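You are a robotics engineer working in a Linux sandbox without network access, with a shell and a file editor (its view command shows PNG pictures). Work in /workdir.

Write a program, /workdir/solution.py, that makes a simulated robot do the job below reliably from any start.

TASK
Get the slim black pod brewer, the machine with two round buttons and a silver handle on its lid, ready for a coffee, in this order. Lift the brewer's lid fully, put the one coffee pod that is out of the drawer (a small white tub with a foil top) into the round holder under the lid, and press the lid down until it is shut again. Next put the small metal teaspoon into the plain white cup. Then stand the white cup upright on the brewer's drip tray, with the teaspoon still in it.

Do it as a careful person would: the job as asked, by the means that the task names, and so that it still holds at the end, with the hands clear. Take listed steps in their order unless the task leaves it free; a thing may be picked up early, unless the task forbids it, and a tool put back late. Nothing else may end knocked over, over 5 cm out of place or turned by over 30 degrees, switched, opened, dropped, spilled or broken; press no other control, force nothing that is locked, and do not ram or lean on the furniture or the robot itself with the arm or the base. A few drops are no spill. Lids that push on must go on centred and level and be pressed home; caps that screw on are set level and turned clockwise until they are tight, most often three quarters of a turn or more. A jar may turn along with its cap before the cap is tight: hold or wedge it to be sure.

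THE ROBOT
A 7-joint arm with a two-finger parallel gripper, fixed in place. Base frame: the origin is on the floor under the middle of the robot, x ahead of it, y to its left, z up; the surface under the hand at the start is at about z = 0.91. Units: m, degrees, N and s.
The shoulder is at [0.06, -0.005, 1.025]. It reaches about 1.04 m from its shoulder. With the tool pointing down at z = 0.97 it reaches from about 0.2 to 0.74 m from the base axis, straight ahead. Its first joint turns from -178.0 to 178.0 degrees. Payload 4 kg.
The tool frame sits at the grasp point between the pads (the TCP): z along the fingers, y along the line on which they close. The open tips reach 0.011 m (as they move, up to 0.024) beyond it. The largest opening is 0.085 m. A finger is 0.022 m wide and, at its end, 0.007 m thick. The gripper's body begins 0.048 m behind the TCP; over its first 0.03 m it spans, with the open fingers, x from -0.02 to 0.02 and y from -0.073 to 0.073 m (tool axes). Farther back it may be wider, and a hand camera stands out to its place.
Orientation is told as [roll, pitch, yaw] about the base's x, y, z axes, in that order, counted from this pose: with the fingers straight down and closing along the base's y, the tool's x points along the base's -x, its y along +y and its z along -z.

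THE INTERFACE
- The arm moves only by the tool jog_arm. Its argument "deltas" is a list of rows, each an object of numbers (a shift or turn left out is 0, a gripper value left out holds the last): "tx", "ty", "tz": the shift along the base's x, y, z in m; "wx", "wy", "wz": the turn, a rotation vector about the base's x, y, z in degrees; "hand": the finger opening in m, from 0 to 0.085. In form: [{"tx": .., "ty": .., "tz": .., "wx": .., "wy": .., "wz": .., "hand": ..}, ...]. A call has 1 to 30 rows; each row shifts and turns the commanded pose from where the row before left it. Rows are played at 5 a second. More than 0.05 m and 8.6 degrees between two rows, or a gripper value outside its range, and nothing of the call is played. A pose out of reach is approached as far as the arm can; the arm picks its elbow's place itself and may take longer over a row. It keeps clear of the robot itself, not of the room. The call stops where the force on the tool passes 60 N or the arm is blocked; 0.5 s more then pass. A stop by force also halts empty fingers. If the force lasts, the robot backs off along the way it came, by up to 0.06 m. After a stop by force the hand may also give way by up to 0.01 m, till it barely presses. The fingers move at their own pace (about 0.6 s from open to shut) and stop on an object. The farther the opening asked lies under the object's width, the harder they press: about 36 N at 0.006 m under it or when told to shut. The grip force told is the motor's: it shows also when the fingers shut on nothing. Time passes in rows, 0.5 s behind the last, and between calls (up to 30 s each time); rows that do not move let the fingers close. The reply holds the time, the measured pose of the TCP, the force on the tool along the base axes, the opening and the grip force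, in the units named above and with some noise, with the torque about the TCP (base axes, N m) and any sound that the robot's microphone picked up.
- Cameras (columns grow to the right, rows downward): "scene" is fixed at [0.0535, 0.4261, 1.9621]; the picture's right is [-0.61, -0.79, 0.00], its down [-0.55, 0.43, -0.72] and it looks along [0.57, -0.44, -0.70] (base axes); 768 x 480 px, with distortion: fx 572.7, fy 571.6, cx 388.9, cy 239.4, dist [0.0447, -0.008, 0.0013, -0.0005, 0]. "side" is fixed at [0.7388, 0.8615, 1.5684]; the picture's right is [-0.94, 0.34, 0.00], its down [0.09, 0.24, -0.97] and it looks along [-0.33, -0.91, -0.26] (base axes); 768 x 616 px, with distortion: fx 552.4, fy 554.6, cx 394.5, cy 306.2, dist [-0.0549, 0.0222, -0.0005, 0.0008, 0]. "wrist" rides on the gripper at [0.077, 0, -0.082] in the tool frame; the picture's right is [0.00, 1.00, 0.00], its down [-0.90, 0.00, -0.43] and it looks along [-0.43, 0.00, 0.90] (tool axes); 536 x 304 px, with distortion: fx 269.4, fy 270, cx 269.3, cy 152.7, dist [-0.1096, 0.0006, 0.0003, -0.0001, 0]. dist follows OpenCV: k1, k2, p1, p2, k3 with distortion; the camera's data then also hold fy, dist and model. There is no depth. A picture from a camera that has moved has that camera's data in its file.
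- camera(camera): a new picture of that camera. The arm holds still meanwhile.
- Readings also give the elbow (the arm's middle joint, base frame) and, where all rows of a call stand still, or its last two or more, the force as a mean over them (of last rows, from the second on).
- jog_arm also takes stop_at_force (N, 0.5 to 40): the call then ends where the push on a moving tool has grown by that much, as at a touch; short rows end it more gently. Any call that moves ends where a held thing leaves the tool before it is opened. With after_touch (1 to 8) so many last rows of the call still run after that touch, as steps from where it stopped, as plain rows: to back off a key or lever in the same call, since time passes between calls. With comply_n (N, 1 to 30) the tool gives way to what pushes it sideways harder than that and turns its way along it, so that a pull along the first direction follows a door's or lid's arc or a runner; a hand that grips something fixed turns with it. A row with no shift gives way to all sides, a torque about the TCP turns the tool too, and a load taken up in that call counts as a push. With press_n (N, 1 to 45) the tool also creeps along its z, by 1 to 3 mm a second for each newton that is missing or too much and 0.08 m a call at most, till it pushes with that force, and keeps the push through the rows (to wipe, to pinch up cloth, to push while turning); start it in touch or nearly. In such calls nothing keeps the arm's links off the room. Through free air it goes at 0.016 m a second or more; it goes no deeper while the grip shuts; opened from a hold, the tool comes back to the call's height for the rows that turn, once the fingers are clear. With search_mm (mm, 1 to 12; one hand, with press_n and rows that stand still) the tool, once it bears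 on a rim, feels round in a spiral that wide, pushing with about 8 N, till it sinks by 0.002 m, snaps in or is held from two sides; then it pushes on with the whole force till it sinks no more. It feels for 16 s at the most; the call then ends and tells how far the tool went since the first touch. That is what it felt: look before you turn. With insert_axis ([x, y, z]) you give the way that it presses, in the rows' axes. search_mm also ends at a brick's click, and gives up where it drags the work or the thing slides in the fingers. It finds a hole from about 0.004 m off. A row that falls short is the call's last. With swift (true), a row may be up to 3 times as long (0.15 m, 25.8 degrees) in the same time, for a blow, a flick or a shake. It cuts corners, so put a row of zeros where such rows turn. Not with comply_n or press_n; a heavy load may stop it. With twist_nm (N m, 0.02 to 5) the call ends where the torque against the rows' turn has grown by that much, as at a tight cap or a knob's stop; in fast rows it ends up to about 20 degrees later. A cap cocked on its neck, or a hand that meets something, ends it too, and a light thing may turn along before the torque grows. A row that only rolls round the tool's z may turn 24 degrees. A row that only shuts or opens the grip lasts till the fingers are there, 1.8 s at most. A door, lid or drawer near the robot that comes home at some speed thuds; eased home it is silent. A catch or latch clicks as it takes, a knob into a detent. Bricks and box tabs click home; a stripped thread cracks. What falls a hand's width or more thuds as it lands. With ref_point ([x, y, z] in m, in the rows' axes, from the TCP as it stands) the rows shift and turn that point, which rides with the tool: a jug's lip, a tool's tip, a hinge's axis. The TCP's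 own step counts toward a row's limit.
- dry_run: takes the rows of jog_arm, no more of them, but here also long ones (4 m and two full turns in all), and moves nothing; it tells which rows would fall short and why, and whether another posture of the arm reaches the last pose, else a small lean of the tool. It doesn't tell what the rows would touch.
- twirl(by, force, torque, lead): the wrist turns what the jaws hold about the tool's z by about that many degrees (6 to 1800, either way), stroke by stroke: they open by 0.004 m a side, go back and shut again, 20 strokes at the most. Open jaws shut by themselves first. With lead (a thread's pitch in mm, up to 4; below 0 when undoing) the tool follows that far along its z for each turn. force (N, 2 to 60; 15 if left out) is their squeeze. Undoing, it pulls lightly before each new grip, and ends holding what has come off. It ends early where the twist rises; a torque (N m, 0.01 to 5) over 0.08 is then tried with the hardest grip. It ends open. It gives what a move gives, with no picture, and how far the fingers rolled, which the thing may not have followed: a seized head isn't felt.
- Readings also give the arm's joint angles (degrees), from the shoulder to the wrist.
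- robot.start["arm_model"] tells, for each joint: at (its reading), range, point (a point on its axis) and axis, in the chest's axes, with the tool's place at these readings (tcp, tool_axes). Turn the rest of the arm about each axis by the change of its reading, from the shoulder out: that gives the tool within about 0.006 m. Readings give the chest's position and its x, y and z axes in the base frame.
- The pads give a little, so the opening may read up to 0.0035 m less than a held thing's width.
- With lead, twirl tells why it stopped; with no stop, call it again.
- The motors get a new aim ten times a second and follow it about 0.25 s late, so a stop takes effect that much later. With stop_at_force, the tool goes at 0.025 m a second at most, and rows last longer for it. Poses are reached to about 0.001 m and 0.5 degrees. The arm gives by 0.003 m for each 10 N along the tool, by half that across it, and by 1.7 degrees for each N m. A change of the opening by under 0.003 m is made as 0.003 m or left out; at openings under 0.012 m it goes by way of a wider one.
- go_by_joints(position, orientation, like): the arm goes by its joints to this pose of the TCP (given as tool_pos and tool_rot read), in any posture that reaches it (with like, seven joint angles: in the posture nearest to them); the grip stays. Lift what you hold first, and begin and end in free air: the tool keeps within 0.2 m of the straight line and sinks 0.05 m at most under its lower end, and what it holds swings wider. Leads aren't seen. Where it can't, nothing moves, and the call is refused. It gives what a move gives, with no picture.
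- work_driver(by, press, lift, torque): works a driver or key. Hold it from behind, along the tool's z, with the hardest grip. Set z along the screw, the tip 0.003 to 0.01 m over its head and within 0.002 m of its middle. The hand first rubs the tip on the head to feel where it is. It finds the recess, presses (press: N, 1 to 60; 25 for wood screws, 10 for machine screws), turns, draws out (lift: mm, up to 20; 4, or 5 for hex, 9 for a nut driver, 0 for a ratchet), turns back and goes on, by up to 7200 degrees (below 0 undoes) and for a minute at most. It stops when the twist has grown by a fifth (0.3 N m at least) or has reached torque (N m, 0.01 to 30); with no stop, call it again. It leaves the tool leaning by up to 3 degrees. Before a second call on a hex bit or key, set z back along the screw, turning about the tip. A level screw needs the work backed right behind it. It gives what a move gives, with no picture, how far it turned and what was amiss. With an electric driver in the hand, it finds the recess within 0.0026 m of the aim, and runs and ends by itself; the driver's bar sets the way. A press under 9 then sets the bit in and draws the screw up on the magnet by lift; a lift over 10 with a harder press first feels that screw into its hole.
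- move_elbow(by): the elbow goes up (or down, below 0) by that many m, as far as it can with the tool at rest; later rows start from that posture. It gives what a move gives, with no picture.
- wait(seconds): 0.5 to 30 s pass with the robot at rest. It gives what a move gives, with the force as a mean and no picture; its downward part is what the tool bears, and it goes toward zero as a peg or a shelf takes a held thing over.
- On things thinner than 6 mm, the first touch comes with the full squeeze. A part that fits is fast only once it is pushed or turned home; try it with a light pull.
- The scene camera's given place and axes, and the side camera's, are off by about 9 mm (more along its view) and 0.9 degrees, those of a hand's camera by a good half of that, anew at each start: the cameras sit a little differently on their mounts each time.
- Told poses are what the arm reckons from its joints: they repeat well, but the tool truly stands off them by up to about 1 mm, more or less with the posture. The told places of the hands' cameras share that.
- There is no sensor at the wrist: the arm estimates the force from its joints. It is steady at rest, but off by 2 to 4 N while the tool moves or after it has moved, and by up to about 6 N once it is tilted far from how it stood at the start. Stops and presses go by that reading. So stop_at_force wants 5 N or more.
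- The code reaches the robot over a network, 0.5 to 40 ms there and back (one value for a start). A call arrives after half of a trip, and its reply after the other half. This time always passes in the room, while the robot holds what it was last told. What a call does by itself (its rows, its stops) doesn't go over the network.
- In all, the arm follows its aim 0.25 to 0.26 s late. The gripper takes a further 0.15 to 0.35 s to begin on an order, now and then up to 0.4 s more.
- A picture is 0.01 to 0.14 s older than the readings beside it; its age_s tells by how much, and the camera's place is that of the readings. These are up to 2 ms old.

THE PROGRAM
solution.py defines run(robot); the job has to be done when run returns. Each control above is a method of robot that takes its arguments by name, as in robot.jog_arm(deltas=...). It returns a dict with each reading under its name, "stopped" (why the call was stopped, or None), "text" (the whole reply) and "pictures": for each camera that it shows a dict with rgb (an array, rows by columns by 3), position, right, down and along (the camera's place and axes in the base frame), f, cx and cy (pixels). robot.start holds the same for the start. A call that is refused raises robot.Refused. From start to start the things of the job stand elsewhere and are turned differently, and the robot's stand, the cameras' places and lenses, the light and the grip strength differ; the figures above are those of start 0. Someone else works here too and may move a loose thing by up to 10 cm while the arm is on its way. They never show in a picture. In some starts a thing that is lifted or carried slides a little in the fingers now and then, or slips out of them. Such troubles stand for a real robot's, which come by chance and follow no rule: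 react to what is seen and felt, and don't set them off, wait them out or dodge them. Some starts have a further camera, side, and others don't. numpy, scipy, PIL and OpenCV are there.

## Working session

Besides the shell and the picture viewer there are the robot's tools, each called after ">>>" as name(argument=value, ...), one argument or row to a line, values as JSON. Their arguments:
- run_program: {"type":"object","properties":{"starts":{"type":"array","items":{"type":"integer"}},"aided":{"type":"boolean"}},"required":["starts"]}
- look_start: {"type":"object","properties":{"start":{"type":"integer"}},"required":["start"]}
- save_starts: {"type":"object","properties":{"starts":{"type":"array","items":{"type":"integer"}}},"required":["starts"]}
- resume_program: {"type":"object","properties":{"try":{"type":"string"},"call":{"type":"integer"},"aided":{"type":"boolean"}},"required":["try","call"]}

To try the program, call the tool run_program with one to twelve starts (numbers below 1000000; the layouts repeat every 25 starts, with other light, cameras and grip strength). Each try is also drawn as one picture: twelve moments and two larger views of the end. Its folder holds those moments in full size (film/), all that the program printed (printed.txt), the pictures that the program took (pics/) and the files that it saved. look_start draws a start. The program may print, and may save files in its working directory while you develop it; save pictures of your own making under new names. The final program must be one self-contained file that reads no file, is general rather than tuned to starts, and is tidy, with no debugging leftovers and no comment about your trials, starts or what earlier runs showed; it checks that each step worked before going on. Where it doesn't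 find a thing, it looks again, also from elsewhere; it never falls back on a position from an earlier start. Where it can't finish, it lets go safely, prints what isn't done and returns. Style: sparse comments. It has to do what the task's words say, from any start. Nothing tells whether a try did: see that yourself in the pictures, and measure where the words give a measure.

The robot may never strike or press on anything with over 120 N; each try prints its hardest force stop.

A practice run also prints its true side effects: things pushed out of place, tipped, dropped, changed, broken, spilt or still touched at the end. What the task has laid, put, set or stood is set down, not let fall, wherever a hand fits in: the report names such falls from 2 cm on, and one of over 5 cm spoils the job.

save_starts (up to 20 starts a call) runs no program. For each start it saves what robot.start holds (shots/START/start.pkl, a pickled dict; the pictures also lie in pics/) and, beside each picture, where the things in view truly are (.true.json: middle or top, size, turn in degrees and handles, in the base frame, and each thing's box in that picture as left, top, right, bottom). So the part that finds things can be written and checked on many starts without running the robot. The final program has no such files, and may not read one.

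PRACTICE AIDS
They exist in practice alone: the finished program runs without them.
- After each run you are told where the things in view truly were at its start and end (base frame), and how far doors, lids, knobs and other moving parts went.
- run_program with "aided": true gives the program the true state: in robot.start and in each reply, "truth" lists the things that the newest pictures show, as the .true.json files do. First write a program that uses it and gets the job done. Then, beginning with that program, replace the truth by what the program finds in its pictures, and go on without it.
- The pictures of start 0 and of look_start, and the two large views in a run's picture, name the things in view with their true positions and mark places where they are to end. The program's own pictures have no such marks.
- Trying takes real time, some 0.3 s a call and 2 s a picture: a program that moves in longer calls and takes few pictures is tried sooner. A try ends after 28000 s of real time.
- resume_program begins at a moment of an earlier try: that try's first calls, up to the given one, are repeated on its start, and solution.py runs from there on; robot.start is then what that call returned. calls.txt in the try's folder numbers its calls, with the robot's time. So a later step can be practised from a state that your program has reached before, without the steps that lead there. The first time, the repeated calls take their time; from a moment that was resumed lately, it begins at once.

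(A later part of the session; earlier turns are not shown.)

```bash
cd /workdir; wc -l src/*.py; cat src/a_core.py
```

```text
  435 src/a_core.py
  359 src/b_vision.py
  159 src/c_aided.py
  554 src/c_job.py
   62 src/d_log.py
   43 src/e_hook.py
 1612 total
"""Gets the pod brewer ready: lid up, pod in, lid shut, teaspoon into the cup, cup onto the tray."""
import warnings
from collections import namedtuple
from copy import copy
from functools import partial
from itertools import combinations, product

import cv2
import numpy as np
from scipy import ndimage, optimize
from scipy.spatial.transform import Rotation

warnings.filterwarnings("ignore", "Gimbal lock")

UP = np.array([0.0, 0.0, 1.0])
TOOL_DOWN = np.diag([-1.0, 1.0, -1.0])
OPEN = 0.085

# Brewer frame: origin under its middle, x out of its front, z up.
PIVOT = np.array([-0.005, 0.0, 0.284])
HOLDER = np.array([0.065, 0.0, 0.252])
TRAY = np.array([0.068, 0.0, 0.0165])
LID_OPEN = 80.0
LID_ANYWHERE = (0, 20, 40, 60, LID_OPEN)
STAND_TOP = 1.005
STAND_HEIGHT = 0.085
STAND = (-0.135, 0.215, -0.06, 0.185)

# Space round the brewer that the arm stays out of: x, y and z ranges, and the radius of rounded corners.
KEEP_OUT = [
    (*STAND, -0.3, 0.0),
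    (-0.2, 0.5, -0.5, 0.2, -0.5, -STAND_HEIGHT),
    (0.2, 0.25, 0.0, 0.12, -0.1, -0.04),
    (-0.6, 0.05, 0.24, 1.5, -0.5, -0.06),
    (-0.6, 0.08, 0.48, 1.5, -0.5, 0.15),
    (-0.6, -0.15, -1.0, 1.5, -0.5, 1.2),
    (-0.2, 0.07, -0.6, 0.21, 0.585, 1.2),
    (-0.2, 0.0, 0.12, 0.16, 0.555, 0.6),
    (-0.2, -0.09, 0.12, 0.16, 0.39, 0.6),
    (-0.2, 0.086, -0.4, -0.081, -0.1, 0.26, 0.045),
    (0.09, 0.36, -0.4, -0.165, -0.1, 0.17),
]

Pose = namedtuple("Pose", "p R")
Solid = namedtuple("Solid", "centre R half corner")
Shape = namedtuple("Shape", "name rim shoulder foot height")
Tub = namedtuple("Tub", "shape top axis")
Spoon = namedtuple("Spoon", "end along")
POD = Shape("pod", 0.0254, 0.0231, 0.0179, 0.0433)
CUP = Shape("cup", 0.038, 0.038, 0.0296, 0.095)
SPOON_LENGTH = 0.135
SPOON_BALANCE = 0.02


class Failed(Exception):
    pass


class HemmedIn(Failed):
    pass


def first(pair):
    return pair[0]


def unit(v):
    return np.asarray(v, float) / np.linalg.norm(v, axis=-1, keepdims=True)


def grid(*axes):
    return np.stack(np.meshgrid(*axes, indexing="ij"), -1).reshape(-1, len(axes))


def turn(vector):
    return Rotation.from_rotvec(vector).as_matrix()


def turn_of(R):
    return Rotation.from_matrix(R).as_rotvec()


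def level(azimuth):
    return np.stack([np.cos(np.radians(azimuth)), np.sin(np.radians(azimuth)), 0.0 * azimuth], -1)


def azimuth_of(v):
    return np.degrees(np.arctan2(v[1], v[0]))


def hand(azimuth, pitch, camera_up=True):
    """Tool axes of a hand that comes from this azimuth and points down by this pitch."""
    c, s = np.cos(np.radians(pitch)), np.sin(np.radians(pitch))
    z = -level(azimuth) * c - UP * s
    x = (UP * c - level(azimuth) * s) * (1 if camera_up else -1)
    return np.column_stack([x, np.cross(z, x), z])


def axes_along(z, x=UP):
    """Axes with this z and their x toward this direction, as far as it can be."""
    y = np.cross(z, x)
    y = unit(y if np.linalg.norm(y) > 0.01 else np.cross(z, [1, 0, 0]))
    return np.column_stack([np.cross(y, z), y, z])


def tip_reach(opening):
    return 0.024 - 0.057 + np.sqrt(0.057 ** 2 - (opening / 2 - 0.005) ** 2)


def shifted(pose, by):
    return Pose(pose.p + by, pose.R)


def between(way, step, degrees):
    """The poses along a way, in steps of at most this size, without the first."""
    poses = []
    for a, b in zip(way, way[1:]):
        spin = turn_of(b.R @ a.R.T)
        n = int(np.ceil(max(np.linalg.norm(b.p - a.p) / step, np.degrees(np.linalg.norm(spin)) / degrees, 1)))
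        poses += [Pose(a.p + (b.p - a.p) * k / n, turn(spin * k / n) @ a.R) for k in range(1, n + 1)]
    return poses


def sampled(way):
    return way[:1] + between(way, 0.02, 10)


def carried(tool, frame, goal):
    """The tool's pose once it has brought what it holds from this frame to the goal."""
    R = goal.R @ frame.R.T
    return Pose(goal.p + R @ (tool.p - frame.p), R @ tool.R)


class Brewer:
    def __init__(self, origin, facing, lid=0.0):
        self.origin, self.facing, self.lid = np.array(origin, float), facing, lid
        self.R = turn(UP * np.radians(facing))

    def at(self, *local):
        return self.origin + np.array(local if len(local) == 3 else local[0], float) @ self.R.T

    def local(self, points):
        return (points - self.origin) @ self.R

    def moved(self, by):
        """The brewer shifted by x, y and z, turned, and with its lid lifted further."""
        return Brewer(self.origin + by[:3], self.facing + by[3], self.lid + by[4])

    def ground(self, x, y):
        """Points of the tray, the stand or the cart at these places."""
        on_stand = (x > STAND[0]) & (x < STAND[1]) & (y > STAND[2]) & (y < STAND[3])
        on_tray = (abs(x) < 0.125) & (abs(y) < 0.056)
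        return self.at(np.stack([x, y, np.where(on_tray, TRAY[2], np.where(on_stand, 0, -STAND_HEIGHT))], -1))

    def lid_axes(self, angle=None):
        return self.R @ turn([0, -np.radians(self.lid if angle is None else angle), 0])

    def on_lid(self, points, angle=None):
        """Places of points that ride on the lid, given from its hinge."""
        return self.at(PIVOT) + np.asarray(points, float) @ self.lid_axes(angle).T

    def hand(self, azimuth, pitch, camera_up=True):
        return hand(self.facing + azimuth, pitch, camera_up)

    def box(self, x0, x1, y0, y1, z0, z1, corner=0.0):
        low, high = np.array([[x0, y0, z0], [x1, y1, z1]])
        return Solid(self.at((low + high) / 2), self.R, (high - low) / 2, corner)

    def body(self):
        return [self.box(-0.133, 0.133, -0.058, 0.058, 0, TRAY[2]),
                self.box(-0.133, 0.003, -0.058, 0.058, 0, 0.2),
                self.box(-0.133, 0.02, -0.058, 0.058, 0.185, 0.255),
                self.box(-0.127, -0.03, -0.048, 0.048, 0.2, 0.29, 0.048),
                self.box(0.011, 0.119, -0.054, 0.054, 0.196, 0.252, 0.054),
                self.box(0.017, 0.113, -0.048, 0.048, 0.188, 0.2, 0.048),
                self.box(0.053, 0.077, -0.012, 0.012, 0.165, 0.19, 0.012)]

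    def lid_solids(self, angle):
        parts = [((0.07, 0, -0.0175), (0.06, 0.06, 0.015), 0.06),
                 ((0.015, 0, -0.0175), (0.025, 0.045, 0.015), 0),
                 ((0.138, 0, -0.024), (0.015, 0.025, 0.004), 0)]
        return [Solid(self.on_lid(centre, angle), self.lid_axes(angle), np.array(half), corner)
                for centre, half, corner in parts]


def cylinder(centre, radius, height, axis=UP):
    return Solid(np.array(centre), axes_along(axis), np.array([radius, radius, height / 2]), radius)


def tub_solid(tub, margin=0.0):
    shape = tub.shape
    return cylinder(tub.top - tub.axis * shape.height / 2, shape.rim + margin, shape.height + 2 * margin, tub.axis)


def distance(points, solid):
    def from_corner(a, b):
        return np.hypot(np.maximum(a, 0), np.maximum(b, 0)) + np.minimum(np.maximum(a, b), 0)

    d = np.abs((points - solid.centre) @ solid.R) - solid.half
    return from_corner(from_corner(d[..., 0] + solid.corner, d[..., 1] + solid.corner) - solid.corner, d[..., 2])


def hand_balls(opening):
    """Balls (x, y, z, radius in tool axes) that fill the hand."""
    pad, tip = opening / 2 + 0.004, tip_reach(opening)
    knuckle = 0.045 + 0.12 * opening
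    balls = [(0, 0, -0.07, 0.022), (0, 0, -0.105, 0.038), (-0.046, 0, -0.098, 0.02),
             (0.055, 0, -0.11, 0.014), (0.06, 0, -0.15, 0.022)]
    balls += [(0, 0, z, 0.046) for z in (-0.145, -0.185, -0.225, -0.265, -0.31)]
    for side in (-1, 1):
        balls += [(0, side * (pad + 0.004), tip - 0.028, 0.012), (0, side * (pad + 0.012), tip - 0.05, 0.018),
                  (0, side * knuckle, -0.062, 0.018), (0, side * (knuckle - 0.012), -0.085, 0.019),
                  (0.06, side * 0.027, -0.15, 0.022), (0.082, side * 0.009, -0.094, 0.016)]
        balls += [(x, side * pad, tip - 0.006, 0.006) for x in (-0.005, 0.005)]
    return np.array(balls)


def gaps(poses, balls, solids):
    """How far balls that ride on the tool stay from each solid (rows) at each pose (columns)."""
    p, R = np.array([pose.p for pose in poses]), np.array([pose.R for pose in poses])
    points = p[:, None] + np.einsum("nij,kj->nki", R, balls[:, :3])
    return np.array([(distance(points, solid) - balls[:, 3]).min(1) for solid in solids])


def keeps_off(poses, balls, solids, room):
    """Whether a path gains this much room from the solids as it leaves its ends."""
    gap = gaps(poses, balls, solids)
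    travel = np.cumsum([0] + [np.linalg.norm(b.p - a.p) for a, b in zip(poses, poses[1:])])
    at_ends = np.minimum(gap[:, :1] + 0.1 * travel, gap[:, -1:] + 0.1 * (travel[-1] - travel))
    return (gap > np.minimum(at_ends - 0.003, room)).all()


def way_out(pose, balls, solids):
    """Straight moves that take the hand from this pose into free air."""
    way = [pose]
    headings = [unit(d) for d in grid(*[(-1, 0, 1)] * 3) @ [-pose.R[:, 2], pose.R[:, 1], pose.R[:, 0]] if d.any()]
    for _ in range(4):
        now = gaps(way[-1:], balls, solids)
        best = (np.maximum(0.04 - now, 0).sum() - 0.004, None)
        for heading in headings:
            path = [shifted(way[-1], step * heading) for step in (0.01, 0.02, 0.03, 0.04)]
            gap = gaps(path, balls, solids)
            if (gap > np.minimum(now - 0.001, 0.02)).all():
                best = min(best, (np.maximum(0.04 - gap[:, -1], 0).sum(), path[-1]), key=first)
        if best[1] is None:
            break
        way.append(best[1])
    return way


def euler(a, b, c):
    return Rotation.from_euler("ZYZ", np.column_stack([a, b, c]), degrees=True).as_matrix()


def euler_angles(R):
    """Both sets of z-y-z angles of these turns."""
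    angles = np.degrees([np.arctan2(R[:, 1, 2], R[:, 0, 2]), np.arccos(np.clip(R[:, 2, 2], -1, 1)),
                         np.arctan2(R[:, 2, 1], -R[:, 2, 0])]).T
    return angles, (angles * [1, -1, 1] + [360, 180, 360]) % 360 - 180


class Linkage:
    """The arm as a ball shoulder, a hinged elbow and a ball wrist."""
    FLANGE = np.diag([-1.0, -1.0, 1.0])

    def __init__(self, start):
        model = start["arm_model"]
        points = np.array(model["point"])
        self.shoulder = np.array([points[0, 0], points[0, 1], points[1, 2]]) + start["chest position"]
        self.upper, self.fore, self.wrist = np.linalg.norm(np.diff([*points[1::2], model["tcp"]], axis=0), axis=1)
        self.low, self.high = np.array(model["range"]).T
        self.mast = [cylinder((-0.09, 0.145, 1.1), 0.03, 0.8), cylinder((-0.07, 0.12, 1.53), 0.09, 0.12)]

    def forward(self, q):
        """Tool poses, and points along the upper arm and forearm."""
        upper = euler(q[:, 0], q[:, 1], -q[:, 2])
        fore = upper @ turn(np.outer(np.radians(q[:, 3]), [0, 1, 0]))
        tool = fore @ euler(-q[:, 4], q[:, 5], -q[:, 6]) @ self.FLANGE
        elbow = self.shoulder + self.upper * upper[:, :, 2]
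        wrist = elbow + self.fore * fore[:, :, 2]
        links = [a + (b - a) * f for a, b in ((self.shoulder, elbow), (elbow, wrist)) for f in (0.25, 0.5, 0.75, 1)]
        return [Pose(*pose) for pose in zip(wrist + self.wrist * tool[:, :, 2], tool)], np.stack(links, 1)

    def link_gaps(self, q, solids):
        links = self.forward(q)[1]
        return np.min([distance(links, solid).min(1) for solid in solids + self.mast], 0) - 0.06

    def room(self, q):
        return np.minimum(q - self.low, self.high - q)

    def inverse(self, poses, swivel):
        """Joint paths through these poses, one for each branch, with the elbow this far from upright."""
        p, R = np.array([pose.p for pose in poses]), np.array([pose.R for pose in poses])
        reach = p - self.wrist * R[:, :, 2] - self.shoulder
        span = np.linalg.norm(reach, axis=1, keepdims=True)
        if span.max() > self.upper + self.fore - 0.01 or span.min() < 0.2:
            return []
        axis = reach / span
        high = unit(UP - axis[:, 2:] * axis)
        out = np.cos(np.radians(swivel)) * high + np.sin(np.radians(swivel)) * np.cross(high, axis)
        along = (self.upper ** 2 - self.fore ** 2 + span ** 2) / (2 * span)
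        elbow = along * axis + np.sqrt(self.upper ** 2 - along ** 2) * out
        z, fore = unit(elbow), unit(reach - elbow)
        y = unit(np.cross(z, fore))
        upper = np.stack([np.cross(y, z), y, z], -1)
        rest = np.stack([np.cross(y, fore), y, fore], 1) @ R @ self.FLANGE
        bend = np.degrees(np.arccos((z * fore).sum(1)))
        return [np.unwrap(np.column_stack([a * [1, 1, -1], bend, b * [-1, 1, -1]]), period=360, axis=0)
                for a in euler_angles(upper) for b in euler_angles(rest)]

    def posture(self, poses, now, solids):
        """The best joint angles from which to follow these poses, with their cost."""
        best = (np.inf, None)
        for swivel in (15, 0, 30, -15, 45, -30, -45):
            for q in self.inverse(poses, swivel):
                room = self.room(q)
                room[1:, [0, 2]] = 90
                if room.min() < 2 or abs(q[0, [0, 2]]).max() > 140:
                    continue
                cost = (0.002 * abs(q[0] - now).sum() + 0.006 * abs(swivel - 10) + 0.003 * abs(q[0, 2])
                        + 0.04 * np.maximum(20 - room.min(0), 0).sum() + 0.5 * (q[0, 5] < 0))
                if cost < best[0] and self.link_gaps(q, solids).min() > 0.025:
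                    best = (cost, q[0])
        return best

    def carries_on(self, poses, now, solids):
        """Whether the arm can follow these poses from where it is without a change of posture."""
        paths = [q for swivel in range(-60, 61, 15) for q in self.inverse(poses, swivel)]
        q = min(paths, key=lambda q: abs(q[0] - now)[[1, 3, 4, 5, 6]].max(), default=None)
        return (q is not None and abs(q[0] - now)[[1, 3, 4, 5, 6]].max() < 15 and abs(q[:, 5]).min() > 15
                and self.room(q)[1:, [1, 3, 4, 5, 6]].min() > 4 and self.link_gaps(q, solids).min() > 0.03)

    def route(self, start, goal, balls, solids):
        """Joint angles to pass from start to goal, which keep the tool's way short and clear of the solids."""
        random = np.random.default_rng(0)
        link_room = min(0.015, self.link_gaps(start[None], solids)[0] - 0.005)
        for attempt in range(8):
            share = np.linspace(0, 1, int(abs(goal - start).max() / 45) + 2 + (attempt + 1) // 2)[:, None]

            def path(bends, steps):
                corners = start + share * (goal - start) + np.sin(np.pi * share * [1, 2]) @ bends.reshape(2, 7)
                return np.vstack([*np.linspace(corners[:-1], corners[1:], steps, False, axis=1), goal])

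            def strain(bends):
                q = path(bends, 4)
                poses = self.forward(q)[0]
                travel = np.diff([pose.p for pose in poses], axis=0) * np.sqrt(len(q))
                lacks = [5 * (0.06 - gaps(poses, balls, solids)), 8 * (0.04 - self.link_gaps(q, solids)),
                         0.02 * (10 - self.room(q))]
                return np.concatenate([0.003 * bends, travel.ravel(), *(np.maximum(x, 0).ravel() for x in lacks)])

            bends = optimize.least_squares(strain, random.normal(0, 1 + 4 * attempt, 14), ftol=0.01, max_nfev=15).x
            q = path(bends, 12)
            if (keeps_off(self.forward(q)[0], balls, solids, 0.025) and self.room(q[1:]).min() > 0
                    and self.link_gaps(q, solids).min() > link_room):
                return path(bends, 1)[1:]
        raise Failed("the arm has no free way")


class Arm:
    def __init__(self, robot):
        self.robot, self.state, self.asked = robot, robot.start, OPEN
        self.linkage = Linkage(robot.start)

    @property
    def pose(self):
        R = Rotation.from_euler("xyz", self.state["tool_rot"], degrees=True).as_matrix()
        return Pose(np.array(self.state["tool_pos"]), R @ TOOL_DOWN)

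    @property
    def joints(self):
        return np.array(self.state["joint angles"])

    @property
    def opening(self):
        return float(np.clip(self.state["grip_width"], 0, OPEN))

    def jog(self, way, step, **options):
        poses = [self.pose] + between([self.pose, *way], step, 7)
        rows = [dict(zip(("tx", "ty", "tz", "wx", "wy", "wz"),
                         map(float, (*(b.p - a.p), *np.degrees(turn_of(b.R @ a.R.T))))))
                for a, b in zip(poses, poses[1:])]
        for k in range(0, len(rows), 30):
            self.state = self.robot.jog_arm(deltas=rows[k:k + 30], **options)
            if self.state["stopped"]:
                return

    def follow(self, *way, step=0.025):
        """Moves the tool in straight lines."""
        self.jog(way, step)
        off = np.linalg.norm(self.pose.p - way[-1].p), np.linalg.norm(turn_of(self.pose.R @ way[-1].R.T))
        if self.state["stopped"] or off[0] > 0.006 or off[1] > 0.07:
            raise Failed(self.state["stopped"] or "the arm fell short")

    def feel(self, goal, force=8):
        """Creeps toward the goal until the tool touches something."""
        self.jog([goal], max(0.002, np.linalg.norm(goal.p - self.pose.p) / 29), stop_at_force=force)

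    def grip(self, opening):
        if opening != self.asked:
            self.asked = opening
            self.state = self.robot.jog_arm(deltas=[{"hand": float(opening)}])

    def holds(self):
        return self.opening > self.asked + 0.0015 and self.state["grasp_force"] > 2

    def swing(self, pose, goal, balls, solids):
        """Goes to a pose through free air by the joints."""
        stops = self.linkage.route(self.joints, goal, balls, solids)
        for q, stop in zip(stops, self.linkage.forward(stops)[0][:-1] + [pose]):
            angles = Rotation.from_matrix(stop.R @ TOOL_DOWN).as_euler("xyz", degrees=True)
            self.state = self.robot.go_by_joints(position=stop.p.tolist(), orientation=angles.tolist(), like=q.tolist())
            if self.state["stopped"]:
                raise Failed(self.state["stopped"])

    def reach(self, way, solids):
        """Goes to the start of a way, in a posture in which the arm can follow the rest of it."""
        balls = hand_balls(self.opening)
        if (keeps_off(sampled([self.pose, way[0]]), balls, solids, 0.015)
                and self.linkage.carries_on(sampled([self.pose] + way), self.joints, solids)):
            return self.follow(way[0], step=0.035)
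        for entry in (way_out(way[0], balls, solids)[::-1], way[:1]):
            goal = self.linkage.posture(sampled(entry + way[1:]), self.joints, solids)[1]
            if goal is not None:
                break
        else:
            raise Failed("it is out of reach")
        leave = way_out(self.pose, balls, solids)
        if leave[1:]:
            self.jog(leave[1:], 0.03)
        self.swing(entry[0], goal, balls, solids)
        if entry[1:]:
            self.follow(*entry[1:], step=0.03)
```

```bash
cd /workdir; cat src/b_vision.py
```

```text
class View:
    """One picture, with the geometry of its camera."""

    def __init__(self, picture):
        self.axes = np.array([picture["right"], picture["down"], picture["along"]], float)
        self.place = np.array(picture["position"], float)
        self.focal = np.array([picture["f"], picture.get("fy", picture["f"])])
        self.centre = np.array([picture["cx"], picture["cy"]])
        self.dist = picture.get("dist", [0.0] * 5)
        rgb = np.asarray(picture["rgb"], np.float32)
        grey = rgb.max(2)
        self.brown = np.clip(((rgb[..., 0] - rgb[..., 2]) / (grey + 30) - 0.25) / 0.15, 0, 1)
        self.grey = grey / max(float(np.percentile(grey, 97)), 60.0)
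        self.hidden = np.zeros(grey.shape, np.uint8)
        self.blurred = {}

    def remounted(self, error):
        """The same picture, its camera shifted and turned on its mount."""
        view = copy(self)
        view.place = self.place + error[:3] @ self.axes
        view.axes = turn(-error[3:]) @ self.axes
        return view

    def without(self, *shapes):
        """The same picture with the outlines of these sets of points blanked out."""
        view = copy(self)
        view.hidden, view.blurred = self.hidden.copy(), {}
        for points in shapes:
            points = points[(points - self.place) @ self.axes[2] > 0.01]
            if len(points) > 2:
                cv2.fillConvexPoly(view.hidden, cv2.convexHull(self.pixels(points).round().astype(np.int32)), 1)
        return view

    def pixels(self, points):
        p = (points - self.place) @ self.axes.T
        depth = np.maximum(p[..., 2], 1e-3)
        x, y = np.clip(p[..., 0] / depth, -9, 9), np.clip(p[..., 1] / depth, -9, 9)
        k1, k2, p1, p2, k3 = self.dist
        r = np.minimum(x * x + y * y, 2.0)
        gain = 1 + r * (k1 + r * (k2 + r * k3)) + 2 * p1 * y + 2 * p2 * x
        pixels = np.stack([x * gain + p2 * r, y * gain + p1 * r], -1) * self.focal + self.centre
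        return np.where(p[..., 2:] > 0.01, pixels, -99.0)

    def read(self, pixels, blur=0.7):
        """Brightness at these pixels; NaN where they are hidden or outside the picture."""
        if blur not in self.blurred:
            self.blurred[blur] = np.where(self.hidden, np.nan, cv2.GaussianBlur(self.grey, (0, 0), blur))
        return ndimage.map_coordinates(self.blurred[blur], [pixels[..., 1], pixels[..., 0]], order=1, cval=np.nan)

    def at(self, points):
        return self.read(self.pixels(points))

    def span(self, length, point):
        return self.focal[0] * length / np.linalg.norm(point - self.place)

    def trace(self, edges):
        """Pixels of edges, and unit steps across them toward their dark side."""
        at, dark, along = self.pixels(edges)
        across = (along - at)[..., ::-1] * [1, -1]
        across *= np.sign((across * (dark - at)).sum(-1, keepdims=True))
        return at, across / (np.linalg.norm(across, axis=-1, keepdims=True) + 1e-9)

    def drop(self, at, across, width):
        return self.read(at - width * across, 0.6 * width) - self.read(at + width * across, 0.6 * width)

    def match(self, edges, width=1.5):
        """From -1 to 1, how well the picture shows each of these edge points."""
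        drop = self.drop(*self.trace(edges), width)
        return drop / (abs(drop) + 0.1)


def average(values, least=0.6):
    """The mean along the last axis; unseen values count as zero only where under this share was seen."""
    return np.nansum(values, -1) / np.maximum(np.isfinite(values).sum(-1), least * values.shape[-1])


def settle(model, guess, spread, reaches=(5, 4, 3, 2)):
    """Parameters at which the (view, edges) pairs of a model lie on the edges in their pictures."""
    x = guess = np.array(guess, float)
    for reach in reaches:
        marks = []
        for view, edges in model(x):
            at, across = view.trace(edges)
            steps = np.linspace(-reach, reach, 10 * reach + 1)
            drops = np.nan_to_num(view.drop(at + steps[:, None, None] * across, across, 1.2))
            best = drops.argmax(0)
            sure = (drops.max(0) > 0.04) & (abs(steps[best]) < reach)
            marks.append((at + steps[best, None] * across, across * sure[:, None]))

        def misfit(trial):
            gaps = [((view.pixels(edges[0]) - at) * across).sum(1)
                    for (view, edges), (at, across) in zip(model(trial), marks)]
            return np.concatenate(gaps + [(trial - guess) / spread])

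        x = optimize.least_squares(misfit, x, x_scale=spread, loss="soft_l1", f_scale=0.7, max_nfev=6).x
    return x


def edges_of(points, dark, along):
    """Edge points, each with a neighbour on its dark side and one along the edge."""
    return np.stack([points, points + 0.001 * dark, points + 0.001 * along])


def segment(a, b, dark, n):
    return edges_of(np.linspace(a, b, n + 2)[1:-1], np.array(dark), unit(np.subtract(b, a)))


def arc(centre, radius, start, stop, n, outward=1):
    angles = np.radians(np.linspace(start, stop, 2 * n + 1)[1::2])
    radial = np.column_stack([np.cos(angles), np.sin(angles), 0 * angles])
    return edges_of(centre + radius * radial, outward * radial, np.cross(UP, radial))


def pad_edges(opening):
    """Outlines of the grey finger plates that face the hand camera, in tool axes."""
    edges, x = [], 0.0117
    tip = tip_reach(opening) - 0.0051 + 0.014 * opening
    for side in (-1, 1):
        inner, outer, back = side * (opening / 2 + 0.0008), side * (opening / 2 + 0.0058), tip - 0.0337
        edges += [segment((x, inner, back), (x, inner, tip), (0, -side, 0), 8 if opening > 0.01 else 0),
                  segment((x, outer, back), (x, outer, tip), (0, side, 0), 8),
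                  segment((x, inner, tip), (x, outer, tip), (0, 0, 1), 4),
                  segment((x, inner, back), (x, outer, back), (0, 0, -1), 4)]
    return np.concatenate(edges, 1)


def finger_shapes(tool, opening):
    tip, half = tip_reach(opening), opening / 2
    boxes = [box for side in (-1, 1) for box in (
        grid((-0.012, 0.013), side * np.array([half - 0.001, half + 0.009]), (tip - 0.04, tip - 0.002)),
        grid((-0.012, 0.013), side * np.array([half, half + 0.018]), (tip - 0.05, tip - 0.022)),
        grid((-0.016, 0.018), side * np.array([half, half + 0.035]), (-0.07, tip - 0.04)))]
    return [tool.p + box @ tool.R.T for box in boxes]


def cylinder_shape(solid):
    rim = arc(0, 1, 0, 360, 16)[0]
    return solid.centre + np.vstack([rim + UP, rim - UP]) * solid.half @ solid.R.T


BUTTONS = np.array([[0.0748, -0.022, -0.0015], [0.0748, 0.022, -0.0015]])
LID_TOP = np.concatenate([arc(BUTTONS[0], 0.0107, 0, 360, 14), arc(BUTTONS[1], 0.0107, 0, 360, 14),
                          segment((0.1505, -0.022, -0.02), (0.1505, 0.022, -0.02), (-1, 0, 0), 10),
                          segment((0.137, -0.0252, -0.022), (0.15, -0.0252, -0.022), (0, -1, 0), 4),
                          segment((0.137, 0.0252, -0.022), (0.15, 0.0252, -0.022), (0, 1, 0), 4)], 1)
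LID_UNDER = arc(np.array([0.07, 0, -0.032]), 0.0555, -120, 120, 32, -1)
FUNNEL = arc(HOLDER + 0.002 * UP, 0.039, -70, 70, 16, -1)
FOIL = arc(np.zeros(3), 0.0245, 0, 360, 24)


def sees_lid_top(brewer, view):
    return brewer.lid_axes()[:, 2] @ (view.place - brewer.on_lid(BUTTONS[0])) > 0


def brewer_edges(brewer, top):
    return brewer.on_lid(LID_TOP) if top else np.concatenate([brewer.on_lid(LID_UNDER), brewer.at(FUNNEL)], 1)


def brewer_fit(brewer, view, width=1.5):
    return average(view.match(brewer_edges(brewer, sees_lid_top(brewer, view)), width))


def refit_brewer(brewer, view, spread, reaches=(5, 4, 3, 2)):
    """The brewer moved onto its picture, within this spread of x, y, z, turn and lid angle."""
    top = sees_lid_top(brewer, view)
    return brewer.moved(settle(lambda x: [(view, brewer_edges(brewer.moved(x), top))], np.zeros(5), spread, reaches))


def track_brewer(brewer, view):
    """The brewer near where it is expected, with its fit."""
    shifts = grid(*[np.linspace(-0.024, 0.024, 17)] * 2, [0], [0], [0])
    edges = brewer_edges(brewer, sees_lid_top(brewer, view))
    rough = brewer.moved(shifts[average(view.match(edges[:, None] + shifts[:, None, :3], 3)).argmax()])
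    found = [refit_brewer(guess, view, (0.004, 0.004, 0.0003, 1, 3)) for guess in (brewer, rough)]
    return max(((brewer_fit(b, view), b) for b in found), key=first)


def spot_brewer(view, floor):
    """The shut brewer that faces the robot, known by two bright rings and a silver tab on its black lid; or None."""
    cell = 0.002
    xs, ys = np.arange(-0.1, 1.1, cell), np.arange(-0.9, 0.9, cell)
    plane = grid(xs, ys, [floor + PIVOT[2] + BUTTONS[0, 2]]).reshape(len(xs), len(ys), 3)
    top = np.log(np.nan_to_num(view.at(plane), nan=1) + 0.05).astype(np.float32)
    radius = cell * np.hypot(*np.mgrid[-13:14, -13:14])
    disc = (radius < 0.011).astype(np.float32)
    around = cv2.dilate(cv2.blur(top, (3, 3)), ((radius > 0.017) & (radius < 0.026)).astype(np.uint8))
    inside = cv2.filter2D(top, -1, disc / disc.sum())
    rings = np.argwhere((inside == ndimage.maximum_filter(inside, 9)) & (inside > around) & (around < np.log(0.5)))
    best = (0.3, None)
    for a, b in combinations(plane[tuple(rings.T)], 2):
        if abs(np.linalg.norm(b - a) - 0.044) < 0.009:
            front = np.cross(UP, b - a)
            facing = azimuth_of(front if front @ a < 0 else -front)
            guess = Brewer((a + b) / 2 - turn(UP * np.radians(facing)) @ (PIVOT + BUTTONS.mean(0)), facing)
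            brewer = refit_brewer(guess, view, (0.02, 0.02, 0.0005, 6, 0.001))
            fit = view.match(brewer.on_lid(LID_TOP))
            score = min(average(fit[:14]), average(fit[14:28]), average(abs(fit[28:])))
            best = max(best, (score, brewer), key=first)
    return best[1]


def pad_shift(shots):
    """Roughly how far the hand camera is off its told place, from (view, tool pose, opening) shots of the fingers."""
    shifts = grid(*[np.arange(-0.012, 0.0121, 0.0012)] * 2, np.arange(-0.021, 0.0211, 0.003))
    fits = [view.match((tool.p + pad_edges(opening) @ tool.R.T)[:, None] - (shifts @ view.axes)[:, None], 2.5)
            for view, tool, opening in shots]
    return np.append(shifts[average(np.hstack(fits)).argmax()], np.zeros(3))


def calibrate(shots, mount, brewer):
    """The hand camera's error on its mount and the brewer's place, fitted together to these shots."""
    clear = [view.without(*finger_shapes(tool, opening)) for view, tool, opening in shots]
    pads = [(view, tool.p + pad_edges(opening) @ tool.R.T) for view, tool, opening in shots]

    def model(x):
        lid = brewer.moved(np.append(x[6:], 0)).on_lid(LID_TOP)
        return [(view.remounted(x[:6]), edges) for view, edges in pads + [(view, lid) for view in clear]]

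    x = settle(model, np.append(mount, np.zeros(4)), [0.005] * 3 + [0.008] * 3 + [0.01, 0.01, 0.002, 3], (6, 5, 4, 3, 2))
    return x[:6], brewer.moved(np.append(x[6:], 0))


def tub_edges(tub, eye):
    """The outline of a tub, or of many at once, as seen from this place."""
    shape, top, axis = tub.shape, tub.top[..., None, :], tub.axis[..., None, :]
    taper = (shape.shoulder - shape.foot) / shape.height
    sight = eye - top + axis * shape.height / 2
    above = (sight * axis).sum(-1, keepdims=True)
    distance = np.linalg.norm(sight - above * axis, axis=-1, keepdims=True) + 1e-9
    near = (sight - above * axis) / distance
    side = np.cross(axis, near)
    graze = np.arccos(np.clip(((shape.shoulder + shape.foot) / 2 + above * taper) / distance, -0.9, 0.9))
    flip = np.pi * (above < 0)

    def ring(angle, depth, radius):
        radial = near * np.cos(angle) + side * np.sin(angle)
        return top - depth * axis + radius * radial, radial

    rim = ring(np.pi + flip + np.radians(np.linspace(-90, 90, 13))[:, None], 0, shape.rim)
    foot = ring(flip + np.radians(np.linspace(-65, 65, 7))[:, None], shape.height, shape.foot)
    depth = shape.height * np.tile(np.linspace(0.35, 0.85, 5), 2)[:, None]
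    walls = ring(graze * np.repeat([-1, 1], 5)[:, None], depth, shape.shoulder - taper * depth)
    return np.concatenate([edges_of(*rim, np.cross(axis, rim[1])), edges_of(*foot, np.cross(axis, foot[1])),
                           edges_of(*walls, axis + taper * walls[1])], -2)


def foil_fit(pod, view, outline):
    """Positive where the pod's foil would be in sight and the picture shows its brown print there."""
    spokes = 0.75 * (outline[..., :13, :] - pod.top[..., None, :])
    pixels = view.pixels(pod.top[..., None, :] + np.concatenate([spokes, -spokes], -2))
    brown = ndimage.map_coordinates(view.brown, [pixels[..., 1], pixels[..., 0]], order=1).mean(-1)
    in_sight = np.clip(4 * (pod.axis * unit(view.place - pod.top)).sum(-1), 0, 1)
    return (0.6 * in_sight * (np.minimum(brown, 0.4) - 0.25))[..., None]


def tub_fit(tub, views, blur=0.0):
    """How well the pictures show a tub that is white inside its outline and darker around it."""
    fits = []
    for view in views:
        edges = tub_edges(tub, view.place)
        inside = view.at(0.75 * edges[0] + 0.25 * edges[0].mean(-2, keepdims=True))
        width = np.clip(round(2 * view.span(blur, tub.top.reshape(-1, 3).mean(0))) / 2, 1.5, 7)
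        fit = view.match(edges, width) - np.clip(1.5 - 4 * inside, 0, 1)
        fits.append(fit + (foil_fit(tub, view, edges[0]) if tub.shape is POD else 0))
    return average(np.concatenate(fits, -1), 0.7 / np.sqrt(len(views)))


def tumbled_axes(shape):
    slope = (shape.shoulder - shape.foot) / shape.height
    return np.vstack([unit(level(np.arange(0, 360, 20)) + slope * UP), -UP])


def tubs_on(shape, ground, axes):
    """Trial tubs that rest at these places with these axes."""
    heights = np.where(abs(axes[:, 2:]) > 0.99, shape.height, shape.shoulder + shape.foot) / 2
    tops = ground[:, None] + heights * UP + axes * shape.height / 2
    return Tub(shape, tops.reshape(-1, 3), np.tile(axes, (len(ground), 1)))


def refit_tub(tub, views):
    standing = abs(tub.axis[2]) > 0.99

    def moved(x):
        axis = turn(UP * x[3]) @ tub.axis
        return Tub(tub.shape, tub.top + x[:3] + (axis - tub.axis) * tub.shape.height / 2, axis)

    return moved(settle(lambda x: [(view, tub_edges(moved(x), view.place)) for view in views], np.zeros(4),
                        [0.01, 0.01, 0.0005 if standing else 0.001, 0.2], (6, 4, 3, 2)))


def spot_tub(views, trials, step, *guesses):
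    """Of these trial tubs, this far apart, and these guesses, the one that the pictures show best, with its fit."""
    shape, tops, axes = trials
    fits = np.concatenate([tub_fit(Tub(shape, tops[k:k + 5000], axes[k:k + 5000]), views, 0.8 * step)
                           for k in range(0, len(tops), 5000)])
    tubs = [refit_tub(tub, views) for tub in [Tub(shape, tops[k], axes[k]) for k in np.argsort(-fits)[:3]] + list(guesses)]
    return max(((tub_fit(tub, views), tub) for tub in tubs), key=first)


def seated_fit(view, brewer):
    """How well the picture shows the foil of a pod that sits level in the holder."""
    centres = HOLDER + grid(*[np.linspace(-0.004, 0.004, 9)] * 2, (-0.006, -0.004))
    return average(view.match(brewer.at(FOIL[:, None] + centres[:, None]))).max()


def spot_spoon(views, brewer, height, ranges, azimuths=range(0, 360, 6)):
    """The best likeness of a spoon that lies at this height and weighs within these ranges, with its fit."""
    cell = 0.0015
    middle = np.array([ranges[0] + ranges[1], ranges[2] + ranges[3], 2 * height]) / 2
    half = int((np.hypot(ranges[1] - ranges[0], ranges[3] - ranges[2]) / 2 + 0.08) / cell)
    steps = cell * np.arange(-half, half + 1)
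    plane = grid(steps, steps, [0]).reshape(len(steps), len(steps), 3)
    maps = [view.at(brewer.at(middle + plane + 0.004 * UP)) for view in views]

    def ahead(image, distance, axis=0):
        return np.roll(image, -round(distance / cell), axis)

    def stretch(image, start, stop):
        """Means over this stretch of the spoon's length, by the place of its middle."""
        n = round((stop - start) / cell)
        total, seen = (cv2.blur(part.astype(np.float32), (1, n)) for part in (np.nan_to_num(image), np.isfinite(image)))
        return ahead(total / np.maximum(seen, 0.7), (start + stop - SPOON_LENGTH) / 2)

    def likeness(azimuth):
        spin = cv2.getRotationMatrix2D((half, half), -azimuth, 1)
        lines, bowls = [], []
        for top in (cv2.warpAffine(image, spin, image.shape, borderValue=np.nan) for image in maps):
            flanks = np.fmax(ahead(top, 0.009, 1), ahead(top, -0.009, 1))
            rise = np.max([ahead(top, d, 1) * (1 - 30 * abs(d)) for d in cell * np.arange(-3, 4)], 0) - flanks
            lines.append(np.clip(rise / 0.15, 0, 1) * (0.7 + 0.3 * np.clip((top - flanks) / 0.15, 0, 1)))
            bowls.append(np.clip((np.minimum(ahead(top, 0.0075, 1), ahead(top, -0.0075, 1)) - 0.15) / 0.25, 0, 1))
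        line, bowl = (np.nansum(m, 0) / np.where(np.isnan(m).all(0), np.nan, np.isfinite(m).sum(0))
                      for m in map(np.array, (lines, bowls)))
        handle = np.minimum(stretch(line, 0, 0.047), stretch(line, 0.047, 0.094))
        fit = (0.3 * handle + 0.35 * stretch(line, 0, 0.094) + 0.35 * np.minimum(stretch(bowl, 0.1, 0.12), 2 * handle)
               - 0.12 * stretch(line, -0.015, 0) - 0.15 * stretch(bowl, 0.08, 0.094))
        points = middle + plane @ turn(UP * np.radians(azimuth)).T
        x, y, _ = np.moveaxis(points + SPOON_BALANCE * level(azimuth), -1, 0)
        fit[(x < ranges[0]) | (x > ranges[1]) | (y < ranges[2]) | (y > ranges[3])] = -1
        return fit.max(), azimuth, tuple(points.reshape(-1, 3)[fit.argmax()])

    rough = max(map(likeness, azimuths))[1]
    fit, azimuth, centre = max(map(likeness, range(rough - 5, rough + 6)))
    along = level(brewer.facing + azimuth)
    return fit, Spoon(brewer.at(centre) - along * SPOON_LENGTH / 2, along)


def cup_contents(view, cup):
    """The share of the cup's mouth that shows sharp detail; an empty cup is smooth inside."""
    def ring(depth, radius):
        return [view.pixels(cup.top + arc(-depth * UP, radius, 0, 360, 40)[0]).round().astype(np.int32)]

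    mouth = cv2.fillPoly(np.zeros_like(view.hidden), ring(0, CUP.rim), 1)
    for edge in (ring(0, CUP.rim - 0.001), ring(CUP.height - 0.004, CUP.foot - 0.002)):
        cv2.polylines(mouth, edge, True, 0, round(4 + view.span(0.005, cup.top)))
    mouth = (mouth > cv2.dilate(view.hidden, np.ones((7, 7), np.uint8))).astype(np.float32)
    fine, coarse = (cv2.GaussianBlur(mouth * np.log(view.grey + 0.4), (0, 0), blur)
                    / (cv2.GaussianBlur(mouth, (0, 0), blur) + 1e-6) for blur in (1, 2.2))
    return (mouth * abs(fine - coarse) > 0.04).sum() / max(cv2.contourArea(*ring(0, CUP.rim)), 1)
```

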